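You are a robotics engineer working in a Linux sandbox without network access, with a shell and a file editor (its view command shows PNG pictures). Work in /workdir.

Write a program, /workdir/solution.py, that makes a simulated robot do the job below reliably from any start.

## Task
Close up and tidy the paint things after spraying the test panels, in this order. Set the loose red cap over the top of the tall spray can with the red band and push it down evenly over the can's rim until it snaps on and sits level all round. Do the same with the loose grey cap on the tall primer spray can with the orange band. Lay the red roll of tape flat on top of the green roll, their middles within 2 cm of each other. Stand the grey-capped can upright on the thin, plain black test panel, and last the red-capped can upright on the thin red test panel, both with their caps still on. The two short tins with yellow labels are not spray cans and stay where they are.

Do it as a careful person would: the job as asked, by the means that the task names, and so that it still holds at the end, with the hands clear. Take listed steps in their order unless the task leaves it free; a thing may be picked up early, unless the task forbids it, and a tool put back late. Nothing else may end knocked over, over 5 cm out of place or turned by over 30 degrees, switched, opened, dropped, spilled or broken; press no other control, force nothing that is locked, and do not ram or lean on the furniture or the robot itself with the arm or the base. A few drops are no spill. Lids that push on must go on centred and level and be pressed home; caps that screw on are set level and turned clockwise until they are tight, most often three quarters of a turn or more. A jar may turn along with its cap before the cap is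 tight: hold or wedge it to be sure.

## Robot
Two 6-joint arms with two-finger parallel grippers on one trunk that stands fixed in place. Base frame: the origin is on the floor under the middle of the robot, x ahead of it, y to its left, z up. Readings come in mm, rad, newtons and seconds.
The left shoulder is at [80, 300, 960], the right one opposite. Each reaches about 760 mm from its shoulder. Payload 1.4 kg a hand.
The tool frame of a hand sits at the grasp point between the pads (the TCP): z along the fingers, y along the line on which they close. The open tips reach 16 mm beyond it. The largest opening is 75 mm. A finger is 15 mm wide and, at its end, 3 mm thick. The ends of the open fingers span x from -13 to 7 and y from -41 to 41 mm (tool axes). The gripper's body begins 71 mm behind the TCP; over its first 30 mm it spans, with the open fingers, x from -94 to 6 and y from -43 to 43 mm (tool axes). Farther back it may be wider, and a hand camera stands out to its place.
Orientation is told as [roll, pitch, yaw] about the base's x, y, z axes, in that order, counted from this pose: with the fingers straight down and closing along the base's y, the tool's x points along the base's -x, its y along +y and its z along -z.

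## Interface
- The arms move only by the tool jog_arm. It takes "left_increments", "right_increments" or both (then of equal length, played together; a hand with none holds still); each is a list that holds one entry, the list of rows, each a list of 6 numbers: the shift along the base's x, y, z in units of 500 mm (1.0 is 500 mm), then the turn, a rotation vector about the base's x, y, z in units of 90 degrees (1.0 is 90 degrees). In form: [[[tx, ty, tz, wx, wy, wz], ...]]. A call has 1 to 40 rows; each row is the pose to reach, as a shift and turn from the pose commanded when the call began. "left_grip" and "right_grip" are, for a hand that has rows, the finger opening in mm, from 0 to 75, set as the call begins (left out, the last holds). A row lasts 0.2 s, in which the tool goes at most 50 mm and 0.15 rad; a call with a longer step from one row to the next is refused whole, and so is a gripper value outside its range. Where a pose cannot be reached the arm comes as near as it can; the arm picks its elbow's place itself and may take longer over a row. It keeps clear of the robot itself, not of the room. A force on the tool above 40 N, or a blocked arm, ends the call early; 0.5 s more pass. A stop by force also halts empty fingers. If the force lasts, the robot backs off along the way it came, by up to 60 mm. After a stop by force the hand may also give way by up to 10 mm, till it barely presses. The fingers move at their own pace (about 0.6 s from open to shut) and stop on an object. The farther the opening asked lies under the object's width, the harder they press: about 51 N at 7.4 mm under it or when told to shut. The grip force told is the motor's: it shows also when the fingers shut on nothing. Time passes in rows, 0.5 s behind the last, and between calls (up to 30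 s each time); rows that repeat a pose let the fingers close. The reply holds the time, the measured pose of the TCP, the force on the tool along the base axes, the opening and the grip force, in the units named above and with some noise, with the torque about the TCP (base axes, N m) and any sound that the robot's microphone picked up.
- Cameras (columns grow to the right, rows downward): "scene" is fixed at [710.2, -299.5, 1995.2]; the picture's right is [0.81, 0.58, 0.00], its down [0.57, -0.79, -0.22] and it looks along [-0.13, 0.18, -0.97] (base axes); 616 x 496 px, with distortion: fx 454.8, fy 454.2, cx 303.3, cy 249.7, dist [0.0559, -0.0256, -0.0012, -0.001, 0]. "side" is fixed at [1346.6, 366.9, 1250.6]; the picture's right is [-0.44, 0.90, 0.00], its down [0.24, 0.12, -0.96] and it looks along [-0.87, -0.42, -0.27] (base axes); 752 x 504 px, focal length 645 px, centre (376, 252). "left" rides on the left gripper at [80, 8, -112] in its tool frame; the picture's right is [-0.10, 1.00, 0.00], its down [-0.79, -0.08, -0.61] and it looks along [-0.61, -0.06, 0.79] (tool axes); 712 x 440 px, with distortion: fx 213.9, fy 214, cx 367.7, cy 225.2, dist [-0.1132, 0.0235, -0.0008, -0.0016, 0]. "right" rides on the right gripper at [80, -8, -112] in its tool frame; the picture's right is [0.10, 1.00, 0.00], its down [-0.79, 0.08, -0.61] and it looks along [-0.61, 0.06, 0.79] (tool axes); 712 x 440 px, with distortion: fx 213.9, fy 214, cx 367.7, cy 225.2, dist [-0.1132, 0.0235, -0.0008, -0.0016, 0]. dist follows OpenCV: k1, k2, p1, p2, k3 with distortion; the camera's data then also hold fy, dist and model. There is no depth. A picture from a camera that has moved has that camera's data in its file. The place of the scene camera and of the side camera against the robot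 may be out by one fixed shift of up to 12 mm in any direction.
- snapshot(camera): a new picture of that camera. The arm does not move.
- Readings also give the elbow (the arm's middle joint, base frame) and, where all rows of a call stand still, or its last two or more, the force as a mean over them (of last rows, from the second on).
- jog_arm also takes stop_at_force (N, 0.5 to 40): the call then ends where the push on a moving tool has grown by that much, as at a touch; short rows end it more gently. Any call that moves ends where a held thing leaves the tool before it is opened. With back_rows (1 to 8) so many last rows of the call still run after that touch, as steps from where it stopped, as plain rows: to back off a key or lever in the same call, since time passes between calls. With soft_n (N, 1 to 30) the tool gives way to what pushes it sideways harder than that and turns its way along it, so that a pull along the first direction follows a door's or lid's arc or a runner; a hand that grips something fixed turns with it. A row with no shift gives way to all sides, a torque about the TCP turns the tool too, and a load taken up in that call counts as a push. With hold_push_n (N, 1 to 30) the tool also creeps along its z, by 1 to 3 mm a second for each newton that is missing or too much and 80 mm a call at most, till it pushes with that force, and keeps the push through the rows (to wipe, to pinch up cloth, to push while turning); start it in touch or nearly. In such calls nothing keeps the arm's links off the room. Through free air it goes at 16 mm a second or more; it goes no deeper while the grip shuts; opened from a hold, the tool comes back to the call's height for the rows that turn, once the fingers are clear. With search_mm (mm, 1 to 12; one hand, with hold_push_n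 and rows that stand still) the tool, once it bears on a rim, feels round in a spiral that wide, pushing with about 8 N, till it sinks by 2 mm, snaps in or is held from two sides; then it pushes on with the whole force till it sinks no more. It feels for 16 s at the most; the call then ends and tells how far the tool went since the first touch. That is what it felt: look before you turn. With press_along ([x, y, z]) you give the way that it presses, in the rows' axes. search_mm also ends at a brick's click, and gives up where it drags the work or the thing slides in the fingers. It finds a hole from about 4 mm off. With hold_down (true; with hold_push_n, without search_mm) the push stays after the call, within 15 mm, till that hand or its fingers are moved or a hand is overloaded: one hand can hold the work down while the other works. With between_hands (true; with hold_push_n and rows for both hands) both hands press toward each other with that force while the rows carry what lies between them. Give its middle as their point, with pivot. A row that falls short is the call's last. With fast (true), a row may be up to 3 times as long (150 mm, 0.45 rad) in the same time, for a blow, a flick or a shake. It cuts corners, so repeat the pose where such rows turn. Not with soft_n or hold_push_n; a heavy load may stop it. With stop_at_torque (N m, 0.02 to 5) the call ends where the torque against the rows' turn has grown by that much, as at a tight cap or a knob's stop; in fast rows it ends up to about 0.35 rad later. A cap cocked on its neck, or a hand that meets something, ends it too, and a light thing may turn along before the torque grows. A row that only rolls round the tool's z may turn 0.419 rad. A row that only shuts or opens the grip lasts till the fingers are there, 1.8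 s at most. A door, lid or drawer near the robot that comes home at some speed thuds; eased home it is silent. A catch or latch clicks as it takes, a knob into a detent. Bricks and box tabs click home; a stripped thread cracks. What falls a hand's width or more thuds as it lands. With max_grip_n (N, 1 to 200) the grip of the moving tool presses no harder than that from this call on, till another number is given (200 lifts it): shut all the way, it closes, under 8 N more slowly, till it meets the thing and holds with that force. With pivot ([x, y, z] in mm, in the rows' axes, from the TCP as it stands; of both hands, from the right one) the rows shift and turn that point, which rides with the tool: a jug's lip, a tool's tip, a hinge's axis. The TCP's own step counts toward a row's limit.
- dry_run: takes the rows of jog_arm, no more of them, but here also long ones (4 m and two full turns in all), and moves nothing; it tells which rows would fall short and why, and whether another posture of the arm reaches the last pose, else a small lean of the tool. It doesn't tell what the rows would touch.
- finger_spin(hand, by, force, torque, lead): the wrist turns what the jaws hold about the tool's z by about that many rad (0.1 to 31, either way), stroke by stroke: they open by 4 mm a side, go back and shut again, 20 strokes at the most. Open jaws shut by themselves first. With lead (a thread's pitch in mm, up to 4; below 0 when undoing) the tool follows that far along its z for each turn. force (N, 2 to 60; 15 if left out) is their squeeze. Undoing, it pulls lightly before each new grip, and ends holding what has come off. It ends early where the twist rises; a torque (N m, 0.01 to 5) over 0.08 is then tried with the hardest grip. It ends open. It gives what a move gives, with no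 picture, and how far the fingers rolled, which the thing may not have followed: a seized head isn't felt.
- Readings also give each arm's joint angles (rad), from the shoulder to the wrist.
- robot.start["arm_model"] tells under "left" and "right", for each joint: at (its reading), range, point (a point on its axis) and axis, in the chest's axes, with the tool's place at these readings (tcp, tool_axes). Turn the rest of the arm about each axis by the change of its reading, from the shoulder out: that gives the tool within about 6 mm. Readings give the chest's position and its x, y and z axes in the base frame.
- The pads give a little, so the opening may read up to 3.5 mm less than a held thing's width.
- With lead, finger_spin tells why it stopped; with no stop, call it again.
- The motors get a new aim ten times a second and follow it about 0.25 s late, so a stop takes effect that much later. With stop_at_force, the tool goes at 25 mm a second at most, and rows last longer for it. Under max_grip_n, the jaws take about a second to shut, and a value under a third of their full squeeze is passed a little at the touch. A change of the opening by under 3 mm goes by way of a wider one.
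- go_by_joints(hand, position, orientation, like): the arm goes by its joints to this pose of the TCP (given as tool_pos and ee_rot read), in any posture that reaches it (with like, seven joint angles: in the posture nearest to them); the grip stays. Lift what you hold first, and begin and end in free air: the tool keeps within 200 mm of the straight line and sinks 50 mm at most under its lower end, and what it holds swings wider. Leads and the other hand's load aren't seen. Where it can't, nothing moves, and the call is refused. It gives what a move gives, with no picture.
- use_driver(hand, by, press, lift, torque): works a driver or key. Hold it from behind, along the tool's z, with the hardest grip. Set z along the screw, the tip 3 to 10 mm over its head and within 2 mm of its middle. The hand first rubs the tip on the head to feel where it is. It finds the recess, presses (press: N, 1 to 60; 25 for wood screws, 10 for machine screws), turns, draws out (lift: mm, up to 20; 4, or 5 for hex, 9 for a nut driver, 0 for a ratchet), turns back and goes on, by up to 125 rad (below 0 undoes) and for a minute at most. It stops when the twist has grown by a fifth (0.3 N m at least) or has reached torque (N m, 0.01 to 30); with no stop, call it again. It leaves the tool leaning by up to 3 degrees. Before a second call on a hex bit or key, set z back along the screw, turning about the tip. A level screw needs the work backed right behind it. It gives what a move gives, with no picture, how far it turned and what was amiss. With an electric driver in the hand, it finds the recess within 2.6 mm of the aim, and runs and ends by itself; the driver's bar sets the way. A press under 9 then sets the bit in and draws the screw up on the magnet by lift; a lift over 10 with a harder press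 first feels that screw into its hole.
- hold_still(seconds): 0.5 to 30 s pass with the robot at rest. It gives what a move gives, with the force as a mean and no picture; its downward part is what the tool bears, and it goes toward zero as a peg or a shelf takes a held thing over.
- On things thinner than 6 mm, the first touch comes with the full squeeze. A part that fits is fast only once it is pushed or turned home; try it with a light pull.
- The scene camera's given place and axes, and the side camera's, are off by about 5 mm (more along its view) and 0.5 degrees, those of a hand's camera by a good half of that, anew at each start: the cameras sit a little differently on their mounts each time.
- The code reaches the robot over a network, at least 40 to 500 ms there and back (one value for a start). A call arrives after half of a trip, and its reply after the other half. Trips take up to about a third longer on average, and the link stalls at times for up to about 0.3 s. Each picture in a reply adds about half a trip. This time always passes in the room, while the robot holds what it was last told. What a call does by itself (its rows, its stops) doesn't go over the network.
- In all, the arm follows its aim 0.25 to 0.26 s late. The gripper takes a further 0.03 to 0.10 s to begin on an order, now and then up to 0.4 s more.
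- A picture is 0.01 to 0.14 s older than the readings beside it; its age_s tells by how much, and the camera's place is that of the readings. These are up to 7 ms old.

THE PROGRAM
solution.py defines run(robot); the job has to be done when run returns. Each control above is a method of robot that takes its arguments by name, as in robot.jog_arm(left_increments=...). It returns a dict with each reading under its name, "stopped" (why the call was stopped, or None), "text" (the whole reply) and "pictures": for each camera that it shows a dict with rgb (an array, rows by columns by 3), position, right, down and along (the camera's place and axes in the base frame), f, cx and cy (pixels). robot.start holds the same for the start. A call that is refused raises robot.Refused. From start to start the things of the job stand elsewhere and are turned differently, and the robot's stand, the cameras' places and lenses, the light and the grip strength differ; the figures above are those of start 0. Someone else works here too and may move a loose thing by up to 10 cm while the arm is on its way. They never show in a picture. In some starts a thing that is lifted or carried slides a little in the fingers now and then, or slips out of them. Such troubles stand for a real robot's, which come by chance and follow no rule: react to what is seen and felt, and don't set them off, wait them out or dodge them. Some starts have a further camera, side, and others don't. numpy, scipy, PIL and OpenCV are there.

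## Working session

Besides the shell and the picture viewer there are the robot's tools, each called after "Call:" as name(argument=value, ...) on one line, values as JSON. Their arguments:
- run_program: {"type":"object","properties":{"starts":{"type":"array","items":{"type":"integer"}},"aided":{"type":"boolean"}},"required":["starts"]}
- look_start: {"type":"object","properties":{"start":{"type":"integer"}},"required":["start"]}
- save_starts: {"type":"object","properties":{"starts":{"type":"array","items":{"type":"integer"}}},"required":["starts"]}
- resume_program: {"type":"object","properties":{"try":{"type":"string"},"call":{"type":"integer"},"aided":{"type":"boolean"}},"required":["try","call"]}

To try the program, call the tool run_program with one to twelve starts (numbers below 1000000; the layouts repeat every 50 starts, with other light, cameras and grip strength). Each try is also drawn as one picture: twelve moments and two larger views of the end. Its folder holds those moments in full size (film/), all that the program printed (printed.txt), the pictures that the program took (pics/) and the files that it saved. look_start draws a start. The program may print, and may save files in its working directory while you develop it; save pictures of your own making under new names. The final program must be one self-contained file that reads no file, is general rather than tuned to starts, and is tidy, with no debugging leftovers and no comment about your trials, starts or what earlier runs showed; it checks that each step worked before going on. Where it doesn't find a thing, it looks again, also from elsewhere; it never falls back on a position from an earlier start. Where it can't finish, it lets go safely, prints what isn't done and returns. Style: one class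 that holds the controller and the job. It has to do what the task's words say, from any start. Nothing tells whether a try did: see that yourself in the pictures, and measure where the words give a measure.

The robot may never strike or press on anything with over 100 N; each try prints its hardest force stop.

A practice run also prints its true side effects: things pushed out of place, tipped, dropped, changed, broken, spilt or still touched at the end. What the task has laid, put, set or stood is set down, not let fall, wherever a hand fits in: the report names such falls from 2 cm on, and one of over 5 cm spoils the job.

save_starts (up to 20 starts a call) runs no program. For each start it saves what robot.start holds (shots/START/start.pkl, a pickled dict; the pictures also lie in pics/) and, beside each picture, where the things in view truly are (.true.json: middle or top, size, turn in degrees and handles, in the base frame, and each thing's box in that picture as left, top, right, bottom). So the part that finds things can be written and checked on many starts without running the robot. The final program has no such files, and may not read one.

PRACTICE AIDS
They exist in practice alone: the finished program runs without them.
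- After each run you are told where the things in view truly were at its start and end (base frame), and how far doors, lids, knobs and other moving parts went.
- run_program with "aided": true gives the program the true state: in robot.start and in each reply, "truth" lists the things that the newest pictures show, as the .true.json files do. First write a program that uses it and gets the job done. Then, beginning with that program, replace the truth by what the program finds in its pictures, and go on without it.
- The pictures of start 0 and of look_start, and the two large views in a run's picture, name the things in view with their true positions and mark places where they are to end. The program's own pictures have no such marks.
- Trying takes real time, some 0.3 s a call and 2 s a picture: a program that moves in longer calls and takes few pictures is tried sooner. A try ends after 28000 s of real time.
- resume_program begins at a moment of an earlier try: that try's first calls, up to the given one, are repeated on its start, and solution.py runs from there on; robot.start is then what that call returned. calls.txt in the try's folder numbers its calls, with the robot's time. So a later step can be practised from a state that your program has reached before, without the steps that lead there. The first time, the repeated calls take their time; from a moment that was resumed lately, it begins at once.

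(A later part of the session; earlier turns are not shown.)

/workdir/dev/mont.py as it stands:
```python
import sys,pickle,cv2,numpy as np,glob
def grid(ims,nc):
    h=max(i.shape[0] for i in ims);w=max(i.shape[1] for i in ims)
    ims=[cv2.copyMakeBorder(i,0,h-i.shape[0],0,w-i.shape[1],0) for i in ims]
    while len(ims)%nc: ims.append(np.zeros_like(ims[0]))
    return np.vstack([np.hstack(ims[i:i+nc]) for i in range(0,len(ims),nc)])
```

```bash
cd /workdir; cat src/c_move.py; cat dev/wrap.py
```

```text
    def survey(self):
        """Park both arms and map everything from the scene camera and both hands."""
        for arm in self.arms.values():
            self.park(arm)
        views = [self.picture(camera) for camera in ("scene", *HANDS)]
        for thing in 2 * list(self.things.values()):
            if not thing.known and "tin" not in thing.name:
                self.search(thing, views, under=self.things.get(thing.name + "'s tin"))
        if not all(thing.known for thing in self.things.values()):
            raise Setback("not all found")

    def look(self, arm, focus=None):
        """Update the map from the hand's camera. A setback if focus is not where it was."""
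        view = self.picture(arm.name)
        if arm.held:
            self.check_grip(arm, view)
        eye = self.eye(view)[:3, 3]
        if focus:
            self.loosen(focus.slots[:2], 1.5)
        lost = False
        for thing in sorted(self.standing(), key=lambda thing: (
                thing is not focus) * norm(self.place(thing) - eye))[:6]:
            fit = self.track(view, thing)
            lost |= thing is focus and not (fit and fit.good)
        if lost:
            focus.known = self.search(focus, [view], around=self.place(focus))
            raise Setback(f"the {focus.name} is not where it was")
        return view

    def check_grip(self, arm, view):
        """Measure how the held thing sits in the fingers."""
        thing, tool = arm.held, inv(arm.mount)
        guess = tool @ thing.grip
        near, fit = (locate(view, thing.shape, guess, spread(
            tool, (slide, 0.7, slide), (0.5, slide, 0.5), guess[:3, 3] - tool[:3, 3]), view.hand)
            for slide in (1.0, 5.0))
        if near and fit and fit.edges < near.edges + 0.05:
            fit = near
        if fit and fit.edges > 0.4:
            thing.grip = arm.mount @ fit.frame
        return fit

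    # ------------------------------------------------------------ moving

    def play(self, arm, aims, **options):
        """Send the arm through these aims of its joints."""
        rows, last = [], arm.aim
        for aim in aims:
            step = offset(forward(arm, aim), forward(arm, last))
            count = int(max(norm(step[:3]) / 45, norm(step[3:]) / 0.135)) + 1
            rows += [last + (aim - last) * (k + 1) / count for k in range(count)]
            last = aim
        for first in range(0, len(rows), 40):
            origin, part = forward(arm, arm.aim), rows[first:first + 40]
            steps = [(offset(forward(arm, aim), origin) / np.repeat([500, 90 * DEG], 3)).tolist()
                     for aim in part]
            reply = self.robot.jog_arm(**{arm.name + "_increments": [steps]}, **options)
            self.readings.update(reply)
            self.read_joints(arm)
            arm.aim = part[-1]
            if reply["stopped"]:
                arm.aim, arm.drift = arm.joints, np.zeros(6)
                raise Setback(f"the {arm.name} arm was stopped: {reply['stopped']}")
        return reply

    def follow(self, arm, stations, stride=35, load=None):
        """Move the tool along straight lines, allowing for the joints' friction and the load."""
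        joints, aims = arm.joints, []
        trim = arm.aim - joints - FRICTION * arm.drift - lean(arm, joints, arm.load)
        arm.load = arm.load if load is None else load
        for goal in in_steps([self.tool(arm), *stations], stride):
            onward = self.joints_for(arm, goal, joints, 0.03)[0]
            arm.drift, joints = (arm.drift + (onward - joints) / 0.002).clip(-1, 1), onward
            aims.append(joints + trim + FRICTION * arm.drift + lean(arm, joints, arm.load))
        self.play(arm, aims)
        return joints - arm.joints

    def is_at(self, arm, goal, tolerance):
        miss = offset(goal, self.tool(arm))
        return (abs(miss[:3] @ goal[:3, 1]) < tolerance and norm(miss[:3]) < 1.7 * tolerance
                and norm(miss[3:]) < (0.5 + 0.5 * tolerance) * DEG)

    def settle(self, arm, goal, tolerance, stride=20):
        for _ in range(4):
            if self.is_at(arm, goal, tolerance):
                break
            self.follow(arm, [goal], stride)

    def home_in(self, arm, focus, goal, tolerance):
        """Look and move by turns until the tool is at goal(), which hangs on the map."""
        for _ in range(5):
            self.settle(arm, goal(), 0.7 * tolerance)
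            self.look(arm, focus)
            if self.is_at(arm, goal(), tolerance):
                return
        if not self.is_at(arm, goal(), 2.5 * tolerance):
            raise Setback(f"the {arm.name} hand cannot be lined up with the {focus.name}")

    def set_jaws(self, arm, opening):
        self.play(arm, [arm.aim] * 4, **{arm.name + "_grip": opening})

    # ------------------------------------------------------------ planning

    def room(self, arm, tools, load, but, seed=None):
        """Least free space along these poses of the tool; negative where they are out of reach."""
        joints, least = arm.joints if seed is None else seed, 40.0
        balls = np.array([(x, side * y, z, r) for x, y, z, r in FINGER_BALLS + BODY_BALLS
                          for side in (1, -1)], float)
        high = np.arange(len(balls)) >= 2 * len(FINGER_BALLS)
        if load is not None:
            shape, grip = load
            rims = [(np.cos(a) * shape.radius, np.sin(a) * shape.radius, z)
                    for a in np.arange(12) * 30 * DEG for z in (0, shape.height)]
            balls = np.vstack([balls, np.c_[carry(grip, rims), np.zeros(len(rims))]])
        things = self.standing(*but)
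        spots = np.array([self.place(thing, thing.shape.height) for thing in things])
        radii = np.array([thing.shape.radius for thing in things])
        for tool in tools:
            joints, miss = self.joints_for(arm, tool, joints, 0.12)
            if miss > 1:
                return min(least, -50 - miss)
            points = chain(arm, joints)[1]
            forearm = np.linspace(points[2], points[3], 7)
            centres = np.vstack([carry(tool, balls[:, :3]), forearm, points[4]])
            sizes = np.r_[balls[:, 3], [38] * 8]
            wide = norm(centres[:, None, :2] - spots[:, :2], axis=2) - radii
            over = centres[:, None, 2] - spots[:, 2]
            gaps = np.hypot(wide.clip(0), over.clip(0)) + np.maximum(wide, over).clip(None, 0)
            least = min(least, (gaps.min(1) - sizes).min(),
                        (centres[:, 2] - sizes)[:len(high)][high].min() - TABLE)
        return least

    def bearing(self, arm, place):
        return np.arctan2(place[1] - arm.points[0, 1], place[0] - arm.points[0, 0])

    def best_heading(self, arm, grip, place, stand_offs, load, but):
        """The heading that leaves the hand most room at a place and on the way in, with its merit."""
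        options = []
        for aside in (0, -8, 8, -16, 16, -24, 24, -32, 32, -42, 42, -54, 54):
            heading = self.bearing(arm, place) + aside * DEG
            tool = tool_for(grip, place, heading)
            room = self.room(arm, [backed(tool, *off) for off in stand_offs], load, but, arm.zero)
            options.append((min(room, 25) - 0.12 * abs(aside), heading))
            if room >= 25 or (aside == 0 and room < -70):
                break
        return max(options)

    def plan(self, thing, style, target, but):
        """Choose the hand, the pitch and the heading with which to pick a thing for its target."""
        options = []
        for arm in self.arms.values():
            for rank, pitch in enumerate(style.pitches):
                grip = style.grip(pitch * DEG)
                there, _ = self.best_heading(arm, grip, target, style.leaving, (thing.shape, grip), but)
                if there < -50:
                    continue
                here, heading = self.best_heading(arm, grip, self.place(thing), style.coming, None, but[:1] + [
                    other for other in self.standing() if norm(self.place(other)[:2] - self.place(thing)[:2]) < 30])
                far = norm(self.place(thing) - arm.points[0]) + norm(target - arm.points[0])
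                options.append((min(here, there) - rank - far / 100, arm, grip, heading, here, there, pitch))
                if min(here, there) >= 22:
                    break
        merit, arm, grip, heading, *self.why = max(options, key=lambda option: option[0], default=[-99] * 4)
        if merit < -40:
            raise Setback(f"there is no room or reach to move the {thing.name}")
        return arm, grip, heading

    def travel(self, arm, goal, but=()):
        """Go to a pose by the shortest of some detours that keeps clear of the mapped things."""
        def detour(tool, back, height):
            inward = np.r_[arm.points[0, :2] - tool[:2, 3], 0]
            place = tool[:3, 3] + inward * min(back, max(0, norm(inward) - 330)) / norm(inward)
            return pose(tool[:3, :3], [*place[:2], max(height, place[2])])

        start = self.tool(arm)
        load = (arm.held.shape, arm.held.grip) if arm.held else None
        wanted = min(25, min(self.room(arm, [end], load, but) for end in (start, goal)) - 2)
        low, high = sorted((start[2, 3], goal[2, 3]))
        ways = [[goal]]
        for height, back in product((high, high + 35, high + 75, high + 120, high + 180), (0, 60, 130, 220)):
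            over = [detour(start, back, height), detour(goal, back, height)]
            ways.append(over + [goal])
            if back:
                ways.append([detour(start, 0, height), *over, detour(goal, 0, height), goal])
                ways.append([detour(start, back, low), *over, goal])
        ways.sort(key=lambda way: sum(norm((b - a)[:3, 3]) for a, b in zip([start] + way, way)))
        best = -np.inf, None
        for way in ways:
            room = self.room(arm, in_steps([start, *way], 40), load, but)
            if room > best[0]:
                best = room, way
            if room >= wanted:
                break
        self.why = wanted, best[0], len(best[1])
        if best[0] < min(0, wanted - 5):
            raise Setback(f"the {arm.name} arm has no free way")
        self.follow(arm, best[1])

    def park(self, arm):
        side = np.sign(arm.points[0, 1])
        goal = pose(facing(-8 * DEG * side, 42 * DEG), (350, 260 * side, 1090))
        if arm.mount is None:
            self.follow(arm, [backed(self.tool(arm), 15, 105), goal])
        elif not self.is_at(arm, goal, 15):
            self.travel(arm, goal)
        self.play(arm, [arm.aim])

    # ------------------------------------------------------------ handling

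    def pick(self, thing, style, target, but):
        """Grip a thing so that it can go to target, and lift it. Gives the arm that holds it."""
        arm, grip, heading = self.plan(thing, style, target, but)
        for other in self.arms.values():
            if other is not arm:
                self.park(other)

        def at(stand_off):
            return lambda: backed(tool_for(grip, self.place(thing), heading), *stand_off)

        self.travel(arm, at(style.coming[0])())
        self.look(arm, thing)
        for stand_off, tolerance in zip(style.coming[1:], (4, 2)):
            self.home_in(arm, thing, at(stand_off), tolerance)
        self.settle(arm, at((0, 0))(), 2, 12)
        self.set_jaws(arm, 0)
        if abs(self.width(arm) - 2 * thing.shape.radius + 1) > 4:
            self.set_jaws(arm, 75)
            raise Setback(f"the fingers missed the {thing.name}")
        thing.grip, arm.held = inv(self.tool(arm)) @ self.stand(thing), thing
        self.look(arm)
        lag = self.follow(arm, [backed(self.tool(arm), 0, style.lift)], 15, style.weight)
        if style.weight:
            unit = lean(arm, arm.joints, 1.0)
            arm.load += lag @ unit / (unit @ unit)
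        self.look(arm)
        return arm

    def bring(self, arm, style, base, level):
        """Carry the held thing over base and lower it until it is just short of that level."""
        thing = arm.held
        _, heading = self.best_heading(arm, thing.grip, self.place(base, level), style.leaving,
                                       (thing.shape, thing.grip), [base])

        def at(stand_off):
            return lambda: backed(tool_for(thing.grip, self.place(base, level), heading), *stand_off)

        self.travel(arm, at(style.leaving[0])())
        self.look(arm, base if base.shape.round else None)
        for stand_off, tolerance in zip(style.leaving[1:], (3, 1.5)):
            self.home_in(arm, base if base.shape.round else None, at(stand_off), tolerance)
        self.follow(arm, [at((0, -4))()], 5)

    def release(self, arm, style, level):
        thing, tool = arm.held, self.tool(arm)
        if arm.load:
            self.follow(arm, [tool], load=0.0)
        self.put_on_map(thing, (self.tool(arm) @ thing.grip)[:3, 3], 3)
        thing.level, thing.grip, arm.held = level, None, None
        self.set_jaws(arm, 75)
        self.follow(arm, [backed(self.tool(arm), *off) for off in style.coming[2:0:-1]], 20)

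    def press(self, arm, force):
        """Push straight down and let up again, leaning each soft joint by its share of the force."""
        rising = list(np.arange(2, force + 1, 2))
        unit, rest = lean(arm, arm.joints, -1.0), arm.aim
        reply = self.play(arm, [rest + unit * push for push in rising + rising[::-1] + [0]])
        return "snap" in reply["text"]

    # ------------------------------------------------------------ steps

    def close_can(self, colour, band):
        cap, can = self.things[colour + " cap"], self.things[colour + " can"]
        arm = self.holder(cap) or self.pick(cap, CAP_STYLE, self.place(can, SEAT), [can])
        self.bring(arm, CAP_STYLE, can, SEAT)
        if not any(self.press(arm, force) for force in (16, 20, 24)):
            raise Setback(f"the {cap.name} has not snapped on")
        self.look(arm)
        self.press(arm, 22)
        self.look(arm)
        self.release(arm, CAP_STYLE, SEAT)
        cap.known, can.shape = False, round_shape(CAPPED, band=band, own=colour)
        self.look(arm, can)

    def stack(self, name, base_name, style):
        thing, base = self.things[name], self.things[base_name]
        level = base.shape.height
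        arm = self.holder(thing) or self.pick(thing, style, self.place(base, level), [base, thing])
        self.bring(arm, style, base, level)
        self.release(arm, style, level)
        self.look(arm, thing)

    def holder(self, thing):
        return next((arm for arm in self.arms.values() if arm.held is thing), None)

    def run(self):
        try:
            self.survey()
        except Setback as why:
            return print(why)
        for step, *details in ((self.close_can, "red", "red"), (self.close_can, "grey", "orange"),
                               (self.stack, "red tape", "green tape", TAPE_STYLE),
                               (self.stack, "grey can", "black panel", CAN_STYLE),
                               (self.stack, "red can", "red panel", CAN_STYLE)):
            for _ in range(3):
                try:
                    step(*details)
                    break
                except Setback as why:
                    print(why)
                    if "not where" not in str(why) or not all(t.known for t in self.things.values() if "cap" not in t.name):
                        return
        for arm in self.arms.values():
            self.park(arm)


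CAP_STYLE = SimpleNamespace(grip=cap_grip, pitches=(25, 20, 15, 11, 7, 3), weight=0.0, lift=35,
                            coming=[(100, 60), (60, 35), (28, 12), (0, 0)],
                            leaving=[(80, 55), (0, 48), (0, 20)])
TAPE_STYLE = SimpleNamespace(grip=tape_grip, pitches=(65, 57, 50, 43, 36, 30), weight=0.0, lift=35,
                             coming=[(35, 100), (15, 55), (4, 24), (0, 0)],
                             leaving=[(20, 55), (0, 35), (0, 16)])
CAN_STYLE = SimpleNamespace(grip=can_grip, pitches=(18, 14, 10, 6, 2), weight=CAN_WEIGHT, lift=30,
                            coming=[(130, 40), (75, 15), (35, 0), (0, 0)],
                            leaving=[(70, 50), (0, 40), (0, 22)])


def run(robot):
    PaintJob(robot).run()


# ---- development only
import pickle as _pk, time as _time, builtins as _bi, traceback as _tb
np.set_printoptions(precision=1,suppress=True,linewidth=220)
class _Proxy:
    def __init__(s,r,log): s.r=r; s.start=r.start; s.Refused=r.Refused; s.log=log; s.calls=[('start',{},r.start)]; s.truth=r.start.get('truth'); s.t=0; s.npic=0
    def __getattr__(s,n):
        def f(**k):
            rep=getattr(s.r,n)(**k); s.calls.append((n,k,rep)); s.t=rep.get('t',s.t)
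            if n=='snapshot': s.truth=rep.get('truth'); s.npic+=1
            else:
                x=[l for l in rep['text'].split('\n') if not l.startswith(('left','right','chest','t:'))]
                if x: s.log('   TEXT',x)
            return rep
        return f
_KIND={'cap':'lid','can':'spray can','tape':'insulating tape','panel':'paint test panel','tin':'small wax polish tin'}
def _dev(robot,out='log.txt',save=True):
    fo=open(out,'w')
    def log(*a): _bi.print('%3d %5.0f'%(len(px.calls)-1,px.t),*a,file=fo); fo.flush()
    px=_Proxy(robot,log); j=PaintJob(px); depth=[0]; frames=[]
    global print
    print=lambda *a:(log('SAY',*a),_bi.print(int(px.t),*a))
    def true(t,p):
        c=[o for o in px.truth or [] if o['name']==_KIND[t.name.split()[-1]]]
        if not c: return None
        o=min(c,key=lambda o:norm(np.array(o['centre'])-p)); return o if norm(np.array(o['centre'])[:2]-p[:2])<60 else None
    def wrap(n,post):
        f=getattr(j,n)
        def g(*a,**k):
            if n=='search': depth[0]+=1
            try: r=f(*a,**k)
            finally:
                if n=='search': depth[0]-=1
            post(r,*a,**k); return r
        setattr(j,n,g)
    def p_pic(v,c):
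        frames.append(dict(call=len(px.calls)-1,fits=[]))
        if v.arm: log('PIC',c,'tool',j.tool(v.arm)[:3,3],'pitch %.1f'%(-np.arcsin(j.tool(v.arm)[2,2])/DEG),'dq',j.state[v.slots[:6]]/DEG,'w',j.width(v.arm))
    def p_track(fit,v,t):
        if fit and not depth[0]:
            o=true(t,j.place(t,t.shape.height/2)); frames[-1]['fits'].append((t.name,t.shape.height,fit.frame,fit.good))
            log('     %-14s %s e%.2f c%.2f s%.1f h%.1f'%(t.name,'ok' if fit.good else '--',fit.edges,fit.colour,fit.surprise,fit.share),'err',None if o is None else (j.place(t)[:2]-o['centre'][:2]), '' if o is None or o['tilt']<1 else 'TILT %s'%o['tilt'])
    def p_grip(fit,arm,v):
        t=arm.held; P=j.tool(arm)@t.grip; hh={'cap':25.75,'can':89.5,'tape':9.5}[t.name.split()[-1]]; c=carry(P,[0,0,hh]); o=true(t,c)
        if fit: frames[-1]['fits'].append((t.name,t.shape.height,fit.frame,True))
        log('     HELD',t.name,'e%.2f c%.2f s%.1f h%.1f'%(fit.edges,fit.colour,fit.surprise,fit.share) if fit else None,'grip',carry(t.grip,[0,0,hh]),t.grip[:3,2]/DEG,'tilt',P[:2,2]/DEG,'err',None if o is None else (c-o['centre'],o['tilt']),'load %.2f'%arm.load)
    def p_search(r,t,views,**k):
        o=true(t,j.place(t,t.shape.height/2)); log('SEARCH',t.name,r,'%.2f'%getattr(j,'most',0),j.place(t),None if o is None else j.place(t)[:2]-o['centre'][:2])
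    def p_follow(r,arm,st,*a,**k):
        e=offset(j.tool(arm),st[-1]); log('  move',arm.name[0],len(st),st[-1][:3,3],'miss',e[:3],e[3:]/DEG,'trim',(arm.aim-arm.joints-FRICTION*arm.drift-lean(arm,arm.joints,arm.load))*1000)
    wrap('picture',p_pic); wrap('track',p_track); wrap('check_grip',p_grip); wrap('search',p_search); wrap('follow',p_follow)
    wrap('plan',lambda r,t,*a:log('PLAN',t.name,r[0].name,'aside %.0f'%((r[2]-j.bearing(r[0],j.place(t)))/DEG),np.array(getattr(j,'why',0))))
    wrap('travel',lambda r,*a,**k:log('TRAVEL',np.array(getattr(j,'why',0))))
    wrap('press',lambda r,arm,f:log('PRESS',f,r,j.tool(arm)[:3,3]))
    wrap('set_jaws',lambda r,arm,o:log('JAWS',o,j.width(arm),j.tool(arm)[:3,3]))
    t0=_time.process_time()
    try: j.run()
    except Exception: log(_tb.format_exc()); raise
    finally:
        log('END cpu',_time.process_time()-t0,'pics',px.npic); fo.close()
        if save:
            for n,k,r in px.calls:
                for p in r.get('pictures',{}).values(): p['rgb']=cv2.imencode('.png',np.ascontiguousarray(p['rgb']))[1]
            _pk.dump((px.calls,frames),open('log.pkl','wb'))
def run(robot): _dev(robot)
```

```bash
cd /workdir; ls; ls runs 2>/dev/null | tail; ls -d */012* 2>/dev/null; cat dev/sv.py; cat dev/t7.py; cat dev/t1.py | head -40
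```

```text
build.sh
dev
pics
runs
shots
solution.py
src
start0
tools_layout.py
view
012_start1
012_start3
012_start4
012_start5
012_start6
012_start7
012_start8
013_start1
014_start1
014_start6
runs/012_start0
runs/012_start1
runs/012_start3
runs/012_start4
runs/012_start5
runs/012_start6
runs/012_start7
runs/012_start8
"""offline survey on logs"""
import sys,glob,time; sys.path.insert(0,'dev')
from ov import *; from sol import *
from t1 import truth
np.set_printoptions(precision=1,suppress=True,linewidth=200)
cv2.setNumThreads(0)
class Fake:
    def __init__(s,d):
        L=pickle.load(open(d+'/log.pkl','rb')); s.pics={}
        if isinstance(L,tuple):
            calls=L[0]; s.start=dict(calls[0][2])
            for n,(k,a,r) in enumerate(calls[1:],1):
                if len(s.pics)==3: break
                if k=='snapshot': s.pics[a['camera']]=pic(calls,n); s.truth=getattr(s,'truth',[])+[o for o in r.get('truth',[]) if not any(o['name']==p['name'] and norm(np.subtract(o['centre'],p['centre']))<45 for p in getattr(s,'truth',[]))]
                else: s.start.update(r)
        else:
            s.start=dict(L[0][1])
            for t,r in L[1:]:
                if 'left_tool_pos' in r: s.start.update(r)
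                else: s.pics.update(r['pictures']); s.truth=getattr(s,'truth',r.get('truth'))
        s.T=truth(s.truth)
        if d.endswith('009_start68'): s.T['red tape'],s.T['green tape']=s.T['green tape'],s.T['red tape']
    def snapshot(s,camera): return {'pictures':{camera:s.pics[camera]}}
def DIRS(): return sorted(glob.glob('runs/009*')+glob.glob('runs/012*')+['runs/011_start2'])
def scores(d):
    fk=Fake(d); j=PaintJob(fk); views=[j.picture(c) for c in('scene','left','right')]; out={}
    for t in j.things.values():
        o=fk.T[t.name.replace(" cap's","")]; j.put_on_map(t,o['centre'],.5,o['yaw']*DEG)
    for v in views:
        for t in j.things.values(): j.track(v,t)
    for t in j.things.values():
        out[t.name]=[(f.edges,f.colour,f.share) if f else (np.nan,)*3 for f in (j.track(v,t) for v in views)]
    return out
if __name__=='__main__':
    from multiprocessing import Pool
    D=DIRS(); R=Pool(2).map(scores,D); np.set_printoptions(precision=2)
    for k in R[0]:
        A=np.array([r[k] for r in R]); A[A[...,2]<.5]=np.nan
        print('%-15s'%k,*['%s e%s c%s |'%(c,np.nanpercentile(A[:,i,0],[0,15,50]),np.nanpercentile(A[:,i,1],[0,15,50])) for i,c in enumerate('slr')])
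    print(R[D.index('runs/012_start7')]['red can'])
"""planner on the true layouts"""
import sys,pickle,json,time; sys.path[:0]=['dev','src']
from sol import *
from t1 import truth
np.set_printoptions(precision=0,suppress=True,linewidth=220)
def lay(s):
    st=pickle.load(open(f'shots/{s}/start.pkl','rb')); T=[]
    for c in('scene','side','left','right'):
        try: th=json.load(open(f'shots/{s}/pics/000_{c}.true.json'))['things']
        except FileNotFoundError: continue
        T+=[o for o in th if not any(u['name']==o['name'] and norm(np.subtract(u['centre'],o['centre']))<5 for u in T)]
    return st,truth(T)
def job(s):
    st,T=lay(s); j=PaintJob(SimpleNamespace(start=st)); out='%2d'%s; t0=time.time()
    try:
        for t in j.things.values(): j.put_on_map(t,T[t.name.replace(" cap's","")]['centre'],1)
    except KeyError as e: return out+str(e)
    G=j.things
    for a,b,style in(('red cap','red can',CAP_STYLE),('grey cap','grey can',CAP_STYLE),('red tape','green tape',TAPE_STYLE),('grey can','black panel',CAN_STYLE),('red can','red panel',CAN_STYLE)):
        lv=SEAT if style is CAP_STYLE else G[b].shape.height
        try:
            arm,g,h=j.plan(G[a],style,j.place(G[b],lv),[G[b],G[a]]); out+=' | %s %3.0f %3.0f p%2d a%3.0f'%(arm.name[0],*j.why,(h-j.bearing(arm,j.place(G[a])))/DEG)
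        except Setback: out+=' | NONE %s'%j.why
        if style is CAP_STYLE: G[a].known=False; G[b].shape=round_shape(CAPPED,own='red',band='red')
        else: j.put_on_map(G[a],j.place(G[b]),1); G[a].level=lv
    return out+' t%.0f'%(time.time()-t0)
if __name__=='__main__':
    from multiprocessing import Pool
    for o in Pool(2).imap(job,range(40)): print(o)
import sys,glob,pickle,time; sys.path[:0]=['dev','src']
from a_core import *
np.set_printoptions(precision=2,suppress=True,linewidth=200)
def truth(T):
    o={}
    for n,ks in (('lid',('red cap','grey cap')),('spray can',('red can','grey can')),('small wax polish tin',('red tin','grey tin')),('paint test panel',('red panel','black panel')),('insulating tape',('green tape','red tape'))):
        for k,t in zip(ks,sorted([t for t in T if t['name']==n],key=lambda t:-t['centre'][1])): o[k]=t
    for c in('red','grey'):
        if c+' cap' in o: o[c+' tin']=min([t for t in T if 'tin' in t['name'].split()],key=lambda t:norm(np.subtract(t['centre'],o[c+' cap']['centre'])),default=None)
        if o.get(c+' tin') is None or abs(o[c+' tin']['centre'][1]-o[c+' cap']['centre'][1])>50: o[c+' tin']=dict(o[c+' cap'],name='small wax polish tin')
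    return o
st=lambda c:round_shape(TIN+[(r,z+72,m,k) for r,z,m,k in CAP[1:]],own=c)
SH={'red cap':st('red'),'grey cap':st('grey'),'red can':round_shape(BODY+DOME,band='red'),'grey can':round_shape(BODY+DOME,band='orange'),'red tape':round_shape(TAPE,own='red'),'green tape':round_shape(TAPE,own='green'),'red panel':panel_shape('red'),'black panel':panel_shape('black')}
if __name__=='__main__':
  for f in sorted(glob.glob('runs/009*/log.pkl')+glob.glob('runs/008*/log.pkl')):
    L=pickle.load(open(f,'rb')); r=[r for t,r in L[1:] if 'scene' in r['pictures']][0]; T=truth(r['truth'])
    v=make_view(r['pictures']['scene']); develop(v,table_white(v)); t0=time.time()
    places=[p for p in product(np.arange(380,800,100),np.arange(-600,601,100)) if np.hypot(p[0]-60,abs(p[1])-300)<800]
    s=f[9:16]
    for k,sh in SH.items():
        o=np.array(sweep(v,sh,v.given,TABLE,places,100,[])); d=norm(o[:,1:3]-T[k]['centre'][:2],axis=1)
        oth=np.min([norm(o[:,1:3]-t['centre'][:2],axis=1) for t in T.values()],0)
        s+=' | %.2f %.2f %.2f'%(o[d<20,0].max(initial=0),o[d>30,0].max(),o[oth>35,0].max())
    print(s,round(time.time()-t0,1))
```

View /workdir/start0/pics/000_scene.png

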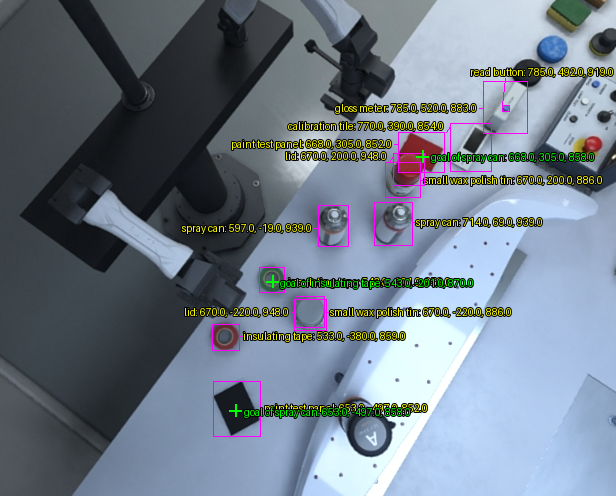

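```bash
cd /workdir; ls runs/012_start3; grep -v "^ *[0-9]* *[0-9]*      [a-z]" runs/012_start3/log.txt | tail -50 | cut -c1-230; cat runs/012_start3/printed.txt
```

```text
calls.txt
film
film.png
log.pkl
log.txt
pics
play.pkl
printed.txt
solution.py
 62   137 PIC right tool [ 476.9  -62.7 1058.4] pitch 26.4 dq [-0.3 -1.2  1.5 -3.7 -2.1 -2. ] w 74.9
 62   137 PLAN red tape right aside 0 [25. 25. 65.]
 64   144   move r 1 [ 441.4 -468.6  970.5] miss [-3.7  3.1 -0. ] [0.2 0.6 0.4] trim [ 1.9  1.3 -5.3 -2.2  8.4  1.7]
 64   144 TRAVEL [19.5 22.   1. ]
 65   144 PIC right tool [ 437.7 -465.5  970.6] pitch 65.5 dq [-0.3 -1.3  1.4 -3.6 -2.3 -2. ] w 74.9
 66   147   move r 1 [ 461.5 -476.8  925.5] miss [ 0.9 -0.1  0.4] [ 0.1 -0.1  0.3] trim [ 1.6  1.2 -3.7 -0.6 10.   4.3]
 67   147 PIC right tool [ 462.4 -476.9  926. ] pitch 64.8 dq [-0.8 -1.2  1.1 -3.8 -3.2 -2. ] w 74.9
 68   149   move r 1 [ 472.6 -481.1  894.5] miss [-0.2 -0.6  2.2] [-0.  -0.4 -0.2] trim [  2.9  10.7 -10.7   5.9   9.2   0.9]
 69   149 PIC right tool [ 472.5 -481.7  896.9] pitch 64.5 dq [-1.  -1.   1.  -4.  -3.3 -2.1] w 74.9
 70   152   move r 1 [ 476.2 -483.   870.5] miss [ 0.9 -1.   0.1] [-0.1  0.3 -0.1] trim [ 1.6  5.2 -0.2 -0.7  2.4 -0.8]
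 71   154 JAWS 0 59.4 [ 477.  -484.   870.5]
 72   154 PIC right tool [ 477.3 -484.1  870.5] pitch 65.2 dq [-1.1 -1.   1.1 -4.1 -3.3 -2.2] w 59.4
 72   154      HELD red tape e0.83 c0.97 s0.8 h0.9 grip [5.9 0.1 9.3] [-24.   -0.1 -52. ] tilt [-0.   0.2] err (array([ 6. , -0.5, -0.4]), 0) load 0.00
 73   157   move r 1 [ 477.  -484.2  905.5] miss [-2.2  1.6 -7.2] [0.4 0.9 0.1] trim [-0.1 -5.2 -9.9  3.4  1.7  0.1]
 74   157 PIC right tool [ 474.8 -482.3  898.5] pitch 66.0 dq [-1.1 -1.1  1.2 -4.2 -3.4 -2.2] w 59.3
 74   157      HELD red tape e0.79 c0.97 s0.8 h0.9 grip [6.6 0.2 9.2] [-24.4  -0.1 -51.8] tilt [ 1.2 -0.2] err (array([ 5.8, -0.3,  0.5]), 2) load 0.00
 75   160   move r 1 [ 465.8 -351.9  945.1] miss [-2.  -0.6  1.1] [ 0.4  0.1 -0.1] trim [  3.5   3.4 -16.8   1.9   5.9  -1.9]
 75   160 TRAVEL [25.  32.3  1. ]
 76   160 PIC right tool [ 463.5 -352.7  946. ] pitch 65.0 dq [-1.1 -1.1  1.2 -4.1 -3.4 -2.3] w 59.3
 76   160      HELD red tape e0.83 c0.97 s0.2 h0.9 grip [6.6 0.2 9.1] [-24.6  -0.1 -51.7] tilt [ 0.4 -0.3] err (array([ 5.5, -0.2, -1. ]), 1) load 0.00
 77   162   move r 1 [ 486.5 -354.1  925.1] miss [ 2.2 -0.6  1.1] [-0.  -0.1  0.1] trim [ 4.5 -3.1 -4.  -3.8  5.9  1.2]
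 78   162 PIC right tool [ 488.6 -354.5  926.2] pitch 64.4 dq [-1.  -0.9  1.1 -4.3 -3.3 -1.9] w 59.3
 78   162      HELD red tape e0.81 c0.97 s0.1 h0.9 grip [6.5 0.2 9.2] [-24.7  -0.  -51.7] tilt [-0.1  0.2] err (array([ 7.7, -0.1, -0.9]), 0) load 0.00
 79   165   move r 1 [ 486.8 -353.9  906.1] miss [ 1.5 -0.5  2.9] [-0.1 -0.5  0. ] trim [ 3.4  3.5 -4.4  1.3  2.4  1.7]
 80   166   move r 1 [ 486.8 -353.9  906.1] miss [-1.9  0.1 -2.5] [0.1 0.5 0. ] trim [ 4.3  0.5 -8.1 -1.3  4.5  2.5]
 81   167   move r 1 [ 486.8 -353.9  906.1] miss [ 1.3  0.9 -0.2] [-0.2  0.   0.1] trim [ 0.6 -3.8 -2.9 -1.8  0.6  2. ]
 82   167 PIC right tool [ 488.1 -353.3  906.2] pitch 64.3 dq [-0.9 -0.9  1.  -4.2 -3.2 -1.9] w 59.3
 82   167      HELD red tape e0.77 c0.97 s0.3 h0.9 grip [6.4 0.2 9.3] [-24.8   0.  -51.6] tilt [-0.   0.3] err (array([ 7.4,  0. , -1. ]), 0) load 0.00
 83   170   move r 1 [ 486.5 -353.8  886.2] miss [1.2 0.  2.3] [ 0.1 -0.1 -0.3] trim [ 0.4 -1.   2.4 -4.6 -1.4 -3. ]
 84   172 JAWS 75 75.2 [ 487.7 -353.8  888.3]
 85   174   move r 2 [ 472.8 -351.9  943.3] miss [-1.5 -0.8 -2.6] [0.1 0.2 0.1] trim [ 3.8 -0.7 -8.1  1.7  1.3 -1.8]
 86   174 PIC right tool [ 471.1 -352.3  940.9] pitch 64.3 dq [-0.9 -0.9  1.  -4.2 -3.1 -1.9] w 75.2
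 86   174 PLAN grey can right aside 0 [25.  19.3 18. ]
 88   182   move r 1 [409.9 -98.7 984. ] miss [1.3 1.9 2.2] [-0.1  0.2  0.3] trim [  0.6  -0.7   3.7 -10.9   1.4  -1.8]
 88   182 TRAVEL [25.  39.5  1. ]
 89   182 PIC right tool [410.9 -96.7 986.2] pitch 18.1 dq [-0.8 -0.9  1.  -4.1 -3.2 -2. ] w 75.2
 90   185   move r 1 [458.6 -71.  959. ] miss [-1.6 -1.3 -1. ] [-0.1  0.1  0.1] trim [ 1.   5.5 -6.1 -8.9  2.5 -1.1]
 91   185 PIC right tool [456.7 -72.1 957.6] pitch 18.1 dq [-0.9 -0.9  1.1 -4.  -3.1 -2.1] w 75.2
 92   188   move r 1 [493.5 -51.  944. ] miss [ 0.7 -0.5  0.4] [-0.  -0.  -0.1] trim [ 0.9  4.4 -6.3 -6.4 -0.3 -2.7]
 93   188 PIC right tool [493.9 -51.3 944.4] pitch 17.9 dq [-0.7 -0.8  1.  -3.8 -3.1 -2.1] w 75.2
 94   191   move r 1 [522.9 -33.6 944. ] miss [1.  0.7 0.5] [ 0.1 -0.4 -0.2] trim [-1.2  1.1 -7.6  6.7 -4.7 -3.9]
 95   193 JAWS 0 65.1 [523.9 -33.  944.6]
 96   193 PIC right tool [523.9 -32.9 944.7] pitch 17.4 dq [-0.6 -0.6  1.  -4.  -3.  -2.2] w 65.1
 96   193      HELD grey can e0.67 c0.50 s0.5 h0.5 grip [4.1 0.  3.2] [-54.8  -0.2 -16.9] tilt [0.3 0.1] err (array([5.5, 0. , 0.8]), 0) load 0.00
 97   196   move r 1 [524.  -33.2 974.3] miss [ -2.1  -1.  -10.5] [-0.8  1.5  0.1] trim [ -0.3 -10.9 -11.   -7.6  -1.2  -4.7]
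 98   196 PIC right tool [521.8 -33.8 963.5] pitch 19.2 dq [-0.6 -0.5  1.  -3.9 -2.9 -2.1] w 65.1
 98   196      HELD grey can e0.65 c0.50 s0.5 h0.5 grip [ 3.8 -0.   3.1] [-54.9  -0.3 -16.6] tilt [2.2 0.9] err (array([ 5.2, -0. ,  1.9]), 2) load 4.17
 99   200    TEXT ['stopped in row 9 (right hand): the held thing left the tool; the commanded pose is now the measured one']
 99   200 SAY the right arm was stopped: stopped in row 9 (right hand): the held thing left the tool; the commanded pose is now the measured one
 99   200 END cpu 52.378576885 pics 40
200 the right arm was stopped: stopped in row 9 (right hand): the held thing left the tool; the commanded pose is now the measured one
```

```bash
cd /workdir; grep -v "^ *[0-9]* *[0-9]*      [a-z]" runs/012_start0/log.txt | head -90 | cut -c1-210; tail -1 runs/012_start*/log.txt; cat dev/ov.py
```

```text
  1     4   move l 2 [ 350.  260. 1090.] miss [-0.6 -0.7 -0. ] [-0.  -0.1  0.2] trim [-5.6  2.9 -2.3  0.6 -6.9 -6.2]
  3     8   move r 2 [ 350. -260. 1090.] miss [-1.8  0.8  0.5] [ 0.1 -0.1 -0. ] trim [-4.4  6.4 -2.  -3.2 -2.4 -4. ]
  6     9 PIC left tool [ 349.3  258.8 1089.9] pitch 41.9 dq [0. 0. 0. 0. 0. 0.] w 74.9
  7     9 PIC right tool [ 348.2 -259.1 1090.5] pitch 41.9 dq [0. 0. 0. 0. 0. 0.] w 75.0
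  7     9 SEARCH red cap True 1.37 [659.8 199.4 922. ] [-10.2  -0.6]
  7     9 SEARCH green tape True 1.12 [ 533.6 -200.1  850. ] [-9.4  0.9]
  7     9 SEARCH red tape True 1.47 [ 524.4 -379.1  850. ] [-8.6  0.9]
  7     9 SEARCH red panel True 1.30 [660.5 307.3 850. ] [-7.5  2.3]
  7     9 SEARCH red can False 0.15 [  0.   0. 850.] None
  7     9 SEARCH grey can True 0.65 [590.8 -16.7 850. ] [-6.2  2.3]
  7     9 SEARCH grey cap True 0.75 [ 666.7 -217.6  922. ] [-3.3  2.4]
  7     9 SEARCH black panel True 1.42 [ 646.5 -495.4  850. ] [-6.5  1.6]
  7     9 SEARCH red can True 0.24 [707.1  70.5 850. ] [-6.9  1.5]
  7     9 PLAN red cap left aside 0 [25. 25. 15.]
  9    44   move l 1 [ 564.2  217.1 1010. ] miss [ 0.   0.9 -1.2] [0.2 0.5 0. ] trim [ -3.8   2.3   1.9 -11.4  -2.6  -3.3]
  9    44 TRAVEL [25. 40.  1.]
 10    44 PIC left tool [ 564.3  217.8 1009. ] pitch 15.4 dq [ 0.4 -1.7 -0.2  1.6  1.5 -0.5] w 74.9
 11    46   move l 1 [604.9 210.7 985. ] miss [ 0.2  1.2 -0.1] [0.1 0.  0.2] trim [-2.4  2.1  1.2 -9.1 -3.6 -0.4]
 12    46 PIC left tool [605.2 211.5 985.2] pitch 15.0 dq [ 0.3 -1.4  0.6  1.   1.2 -0.6] w 74.9
 13    48   move l 1 [637.  205.2 962. ] miss [-0.6  2.5  1. ] [-0.1 -0.1 -0.1] trim [ 2.6  7.2 -3.9 -6.2  2.3  1. ]
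 14    49   move l 1 [637.  205.2 962. ] miss [ 0.7  0.4 -2.1] [0.2 0.1 0.4] trim [ 1.1  1.2 -1.8 -4.6 -6.   1.5]
 15    49 PIC left tool [637.4 205.2 960.4] pitch 15.0 dq [ 0.3 -1.   0.6  0.7  1.1 -0.5] w 74.9
 16    52   move l 1 [665.4 200.4 950. ] miss [ 0.5 -1.   2.4] [-0.  -0.4 -0.1] trim [-0.5  4.6 -2.1  0.4 -3.5  3.1]
 17    53 JAWS 0 64.1 [666.2 198.9 952.5]
 18    53 PIC left tool [666.  198.7 952.6] pitch 14.6 dq [ 0.4 -0.8  0.7  0.3  1.2 -0.5] w 64.1
 18    53      HELD red cap e0.44 c0.94 s2.1 h0.9 grip [3.8 0.3 0.7] [-55.5  -0.5 -14.4] tilt [-0.  -0.3] err (array([-4.3,  2. ,  0.7]), 0) load 0.00
 19    56   move l 1 [665.7 197.2 986.8] miss [-0.3 -0.9 -6.4] [-0.   0.7  0.1] trim [-2.  -4.9 -2.6 -1.2 -1.1 -3.5]
 20    56 PIC left tool [665.2 196.3 980.5] pitch 15.1 dq [ 0.6 -0.6  0.7 -0.1  1.3 -0.4] w 64.1
 20    56      HELD red cap e0.62 c0.94 s0.6 h0.9 grip [3.7 0.  1. ] [-55.4  -0.4 -14.5] tilt [ 0.5 -0.1] err (array([-3.8, -0.7,  0.6]), 1) load 0.00
 21    60   move l 3 [ 634.4   96.  1081.6] miss [-0.5 -1.5  1.5] [-0.2  0.2 -0.1] trim [-3.7 -5.   4.7 -9.6  2.1 -5.6]
 21    60 TRAVEL [25.  29.4  3. ]
 22    60 PIC left tool [ 634.1   94.7 1083.2] pitch 14.6 dq [ 0.5 -0.5  0.8 -0.2  1.3 -0.4] w 64.1
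 22    60      HELD red cap e0.64 c0.94 s0.3 h0.9 grip [3.6 0.1 1.1] [-55.4  -0.3 -14.6] tilt [-0.   0.3] err (array([-3.7,  0.6,  0.4]), 0) load 0.00
 23    62   move l 1 [ 710.1   68.2 1074.6] miss [1.3 2.2 4.4] [ 0.  -0.4  0.5] trim [ -1.2  -8.4  21.4 -14.1  -3.5  -3.5]
 24    63   move l 1 [ 710.1   68.2 1074.6] miss [ 0.6 -0.9 -1.2] [-0.1 -0.2 -0.1] trim [-1.8 -9.2 14.6 -2.7 -2.4 -3.3]
 25    63 PIC left tool [ 710.7   67.5 1073.4] pitch 14.5 dq [ 0.6 -0.5  0.8 -0.4  1.4 -0.5] w 64.1
 25    63      HELD red cap e0.64 c0.93 s0.2 h0.9 grip [3.6 0.1 1.3] [-55.4  -0.2 -14.5] tilt [-0.2  0. ] err (array([-3. , -0.5,  2.6]), 0) load 0.00
 26    65   move l 1 [ 710.5   68.3 1046.5] miss [ -0.7  -0.5 -10.6] [ 0.4  1.3 -0.1] trim [ -2.8 -18.2   9.4 -12.   -2.8  -2.2]
 27    66   move l 1 [ 710.5   68.3 1046.5] miss [-0.9  0.6  3.6] [-0.1 -0.2  0. ] trim [ -2.1 -10.    5.4 -12.1  -2.   -3.3]
 28    67   move l 1 [ 710.5   68.3 1046.5] miss [-0.2 -0.5  1.9] [-0.2 -0.5 -0.1] trim [-2.8 -3.8 -6.1  2.2 -1.8 -3. ]
 29    68   move l 1 [ 710.5   68.3 1046.5] miss [-0.8  1.   2.9] [-0.   0.  -0.1] trim [-1.1  1.6 -4.3 -5.1  0.9 -3.1]
 30    68 PIC left tool [ 709.7   69.2 1049.7] pitch 14.6 dq [ 0.7 -0.3  0.8 -0.5  1.4 -0.6] w 64.1
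 30    68      HELD red cap e0.56 c0.96 s1.4 h0.9 grip [4.5 0.1 1.9] [-55.2  -0.2 -15.4] tilt [-0.9  0.3] err (array([-1.7,  1. , -0.1]), 1) load 0.00
 31    69   move l 1 [ 709.8   68.6 1047.6] miss [0.3 0.5 3.1] [ 0.  -0.4  0.2] trim [-1.5  5.  -3.5 -1.5 -2.6 -0.3]
 32    70   move l 1 [ 709.8   68.6 1047.6] miss [ 0.1 -0.5 -0.4] [-0.   0.1  0.2] trim [-3.   1.8  2.5 -6.5 -6.6 -2.3]
 33    70 PIC left tool [ 709.9   68.6 1048.3] pitch 15.5 dq [ 0.8 -0.3  0.7 -0.3  1.3 -0.6] w 64.1
 33    70      HELD red cap e0.56 c0.94 s0.2 h0.9 grip [4.4 0.  1.9] [-55.2  -0.2 -15.5] tilt [-0.2  0.1] err (array([-2.6, -0.5,  0.5]), 0) load 0.00
 34    73   move l 1 [ 709.9   68.5 1023.5] miss [ 2.  -0.4  7.5] [-0.7 -1.3 -0.2] trim [ 0.5  8.   1.  16.9  3.  -2.7]
 35    77    TEXT ['heard: snap']
 35    77 PRESS 16 True [ 709.7   68.2 1028.4]
 36    77 PIC left tool [ 710.    68.6 1028.4] pitch 14.7 dq [ 0.9 -0.3  0.7 -0.4  1.3 -0.7] w 64.1
 36    77      HELD red cap e0.46 c0.95 s2.4 h0.9 grip [ 1.8 -0.9  1.8] [-52.8   0.5 -22.2] tilt [-7.3  3.4] err (array([-3.1, -1.7,  3.2]), 0) load 0.00
 37    83 PRESS 22 False [ 710.9   69.  1028.8]
 38    83 PIC left tool [ 711.1   69.2 1028.9] pitch 14.8 dq [ 0.8 -0.3  0.7 -0.5  1.2 -0.8] w 64.1
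 38    83      HELD red cap e0.45 c0.95 s0.5 h0.9 grip [ 1.9 -0.9  1.8] [-52.8   0.7 -22.3] tilt [-7.2  3.6] err (array([-2. , -1.1,  3.6]), 0) load 0.00
 39    86 JAWS 75 74.8 [ 710.6   68.5 1028.7]
 40    88   move l 2 [ 654.4   89.2 1063.7] miss [  2.5  -0.6 -10.9] [0.2 1.2 0.2] trim [  0.9 -13.1   9.8  -3.7   5.9  -4.2]
 41    88 PIC left tool [ 656.6   88.6 1052.6] pitch 16.0 dq [ 0.8 -0.3  0.7 -0.5  1.1 -0.8] w 74.8
 41    88 PLAN grey cap right aside 0 [25. 25. 25.]
 42    93   move l 1 [ 350.  260. 1090.] miss [-3.3 -0.6 -1.4] [ 0.5 -0.2  0.2] trim [-12.6   2.8  -8.7   1.4 -12.3  -7.8]
 42    93 TRAVEL [18.7 36.3  1. ]
 44    97   move r 1 [ 570.1 -232.2 1010. ] miss [ 1.9 -1.  -2.8] [0.  0.1 0.3] trim [-1.2 -2.6 -1.8  2.4  4.8 -1.9]
 44    97 TRAVEL [25. 40.  1.]
 45    97 PIC right tool [ 572.  -234.2 1007.3] pitch 25.2 dq [ 0.3  1.2  0.4  1.8  0.6 -1.7] w 75.0
 46    99   move r 1 [ 608.8 -228.   985. ] miss [ 0.1 -0.3  2.1] [-0.2 -0.2 -0.1] trim [ 0.3  0.2  2.3 -3.5  2.3  0.7]
 47    99 PIC right tool [ 608.7 -228.6  987.3] pitch 24.9 dq [ 0.4  1.   0.4  1.5  0.8 -1.8] w 75.0
 48   101   move r 1 [ 638.2 -224.3  962. ] miss [-2.1 -1.9 -1.1] [-0.3  0.1 -0.2] trim [ 2.9  7.7 -9.8 -2.1  0.9  4.1]
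 49   102   move r 1 [ 638.2 -224.3  962. ] miss [-1.7 -0.6 -3. ] [ 0.1  0.2 -0. ] trim [  4.4   8.9 -21.    4.    3.4   2.2]
 50   102   move r 1 [ 638.2 -224.3  962. ] miss [2.3 1.6 2.8] [ 0.1 -0.3 -0. ] trim [ 1.4  4.8 -7.1 -0.8  0.3  0.2]
 51   103   move r 1 [ 638.2 -224.3  962. ] miss [2.4 0.3 2.7] [-0.2 -0.4  0.3] trim [ 1.7  1.2  4.5 -2.2  2.8  6.5]
 52   103 PIC right tool [ 640.3 -224.7  964.4] pitch 24.7 dq [ 0.   1.  -0.1  2.4  0.6 -1.8] w 75.0
 53   105   move r 1 [ 634.8 -225.1  962. ] miss [-1.1  0.7 -9.2] [ 0.1  0.9 -0.2] trim [  1.6 -11.   -3.1   0.5   1.9  -0. ]
 54   106   move r 1 [ 634.8 -225.1  962. ] miss [ 0.1 -0.9  3. ] [-0.  -0.4 -0.1] trim [ 2.8 -5.4 -4.4  2.6  0.8  1.3]
 55   107   move r 1 [ 634.8 -225.1  962. ] miss [-0.2  0.4  2.2] [ 0.1 -0.   0.4] trim [ 4.7 -1.6 -1.2 -3.7 10.2  3.8]
 56   107 PIC right tool [ 634.2 -224.9  964.1] pitch 24.9 dq [ 0.   0.9 -0.5  3.1  0.6 -1.8] w 75.0
 57   109   move r 1 [ 662.  -221.8  950. ] miss [0.5 1.7 2.9] [-0.1 -0.4 -0.3] trim [-0.3  2.5 -2.5  1.3  0.3  1.4]
 58   110   move r 1 [ 662.  -221.8  950. ] miss [ 0.9 -0.8  2.7] [-0.  -0.4 -0.1] trim [ 0.4  4.9 -1.2  4.9 -2.1  2.3]
 59   112 JAWS 0 64.2 [ 662.6 -222.1  952.1]
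 60   112 PIC right tool [ 662.3 -222.3  952.4] pitch 24.8 dq [ 0.   0.9 -0.6  3.4  0.5 -1.9] w 64.2
 60   112      HELD grey cap e0.63 c0.56 s1.8 h0.9 grip [ 5.4 -0.2  1.3] [-51.6  -0.1 -24.9] tilt [-0.9 -0.3] err (array([-8.8, -1.6, -1. ]), 0) load 0.00
 61   114   move r 1 [ 661.9 -223.   987.1] miss [ -0.7   0.2 -10.2] [-0.1  1.1 -0.1] trim [ 0.5 -7.7 -5.4 -1.2  1.4  1.7]
 62   114 PIC right tool [ 661.  -223.   976.7] pitch 26.2 dq [-0.   0.8 -0.7  3.8  0.5 -1.8] w 64.2
 62   114      HELD grey cap e0.61 c0.79 s1.2 h0.9 grip [ 4.4 -0.   1.7] [-51.8  -0.  -24.5] tilt [ 0.8 -0. ] err (array([-8.4, -2. ,  1. ]), 1) load 0.00
 63   118   move r 3 [ 521.   -56.7 1082.5] miss [-1.4 -0.   4.4] [ 0.2 -0.1 -0.3] trim [ -0.8  -1.3   1.5 -12.1  -0.6  -3.9]
 63   118 TRAVEL [20.3 28.3  3. ]
 64   118 PIC right tool [ 519.5  -56.9 1086.9] pitch 25.2 dq [-0.   0.8 -0.6  3.9  0.7 -1.7] w 64.2
 64   118      HELD grey cap e0.63 c0.25 s0.4 h0.9 grip [4.3 0.1 2. ] [-51.8  -0.1 -24.4] tilt [ 0.1 -0.3] err (array([-9.5,  1.2,  0.2]), 0) load 0.00
 65   121   move r 1 [ 590.4  -19.1 1075.5] miss [-0.1  0.2  1.8] [ 0.2 -0.8  0.2] trim [ -0.8   8.8 -17.2   9.9   1.1  -0.4]
 66   121 PIC right tool [ 590.4  -19.  1077.2] pitch 24.3 dq [-0.2  0.7 -0.5  3.8  0.7 -1.9] w 64.2
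 66   121      HELD grey cap e0.64 c0.22 s0.2 h0.9 grip [4.2 0.1 2.1] [-51.9  -0.1 -24.3] tilt [-0.7 -0.3] err (array([-8.5,  0.2, -0.5]), 1) load 0.00
"""overlay: python dev/ov.py RUNDIR out call call ... [--crop x0,y0,x1,y1] [--z 2]"""
import sys,pickle,cv2,numpy as np
sys.path.insert(0,'/workdir/dev')
import sol as S
from mont import grid
def shape_of(name,h):
    k=name.split()[-1]
    if k=='cap': return S.round_shape(S.CAP,own='red')
    if k=='tin': return S.round_shape(S.TIN)
    if k=='tape': return S.round_shape(S.TAPE,own='red')
    if k=='panel': return S.panel_shape('red')
    return S.round_shape(S.BODY+S.DOME,band='red') if h<185 else S.round_shape(S.CAPPED,band='red',own='red')
def load(d):
    calls,frames=pickle.load(open(d+'/log.pkl','rb'))
    return calls,{f['call']:f for f in frames}
def pic(calls,n):
    p=dict(list(calls[n][2]['pictures'].values())[0]); p['rgb']=cv2.imdecode(p['rgb'],1); return p
def draw(calls,frames,n,z=2,crop=None,flip=True,marks=True,gain=1.0):
    p=pic(calls,n); v=S.make_view(p); im=cv2.resize(p['rgb'][...,::-1],None,fx=z,fy=z,interpolation=cv2.INTER_CUBIC)
    im=(255*(im/255.)**(1/gain)).astype(np.uint8)
    for name,h,fr,good in frames.get(n,{'fits':[]})['fits'] if marks else []:
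        m=S.render(v,shape_of(name,h),fr,[],4)
        if m is not None:
            for x,y in m.pixels: cv2.circle(im,(int((x+.5)*z),int((y+.5)*z)),1,(0,255,0) if good else (255,0,255),-1)
    if crop: im=im[int(crop[1]*z):int(crop[3]*z),int(crop[0]*z):int(crop[2]*z)]
    if flip and list(calls[n][2]['pictures'])[0]!='scene': im=im[::-1,::-1]
    im=np.ascontiguousarray(im); cv2.putText(im,str(n),(5,20),0,0.7,(0,255,255),2)
    return im
if __name__=='__main__':
    import argparse
    a=argparse.ArgumentParser(); a.add_argument('d'); a.add_argument('out'); a.add_argument('n',type=int,nargs='+'); a.add_argument('--crop'); a.add_argument('--z',type=float,default=1); a.add_argument('--c',type=int,default=2); a.add_argument('--raw',action='store_true'); a.add_argument('--g',type=float,default=1)
    a=a.parse_args(); calls,frames=load(a.d); crop=[int(x) for x in a.crop.split(',')] if a.crop else None
    ims=[draw(calls,frames,n,a.z,crop,marks=not a.raw,gain=a.g) for n in a.n]
    H=max(i.shape[0] for i in ims);W=max(i.shape[1] for i in ims)
    ims=[cv2.copyMakeBorder(i,0,H-i.shape[0],0,W-i.shape[1],0) for i in ims]
    while len(ims)%a.c: ims.append(0*ims[0])
    cv2.imwrite('/workdir/view/'+a.out+'.png',np.vstack([np.hstack(ims[i:i+a.c]) for i in range(0,len(ims),a.c)]))tail: option used in invalid context -- 1
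```

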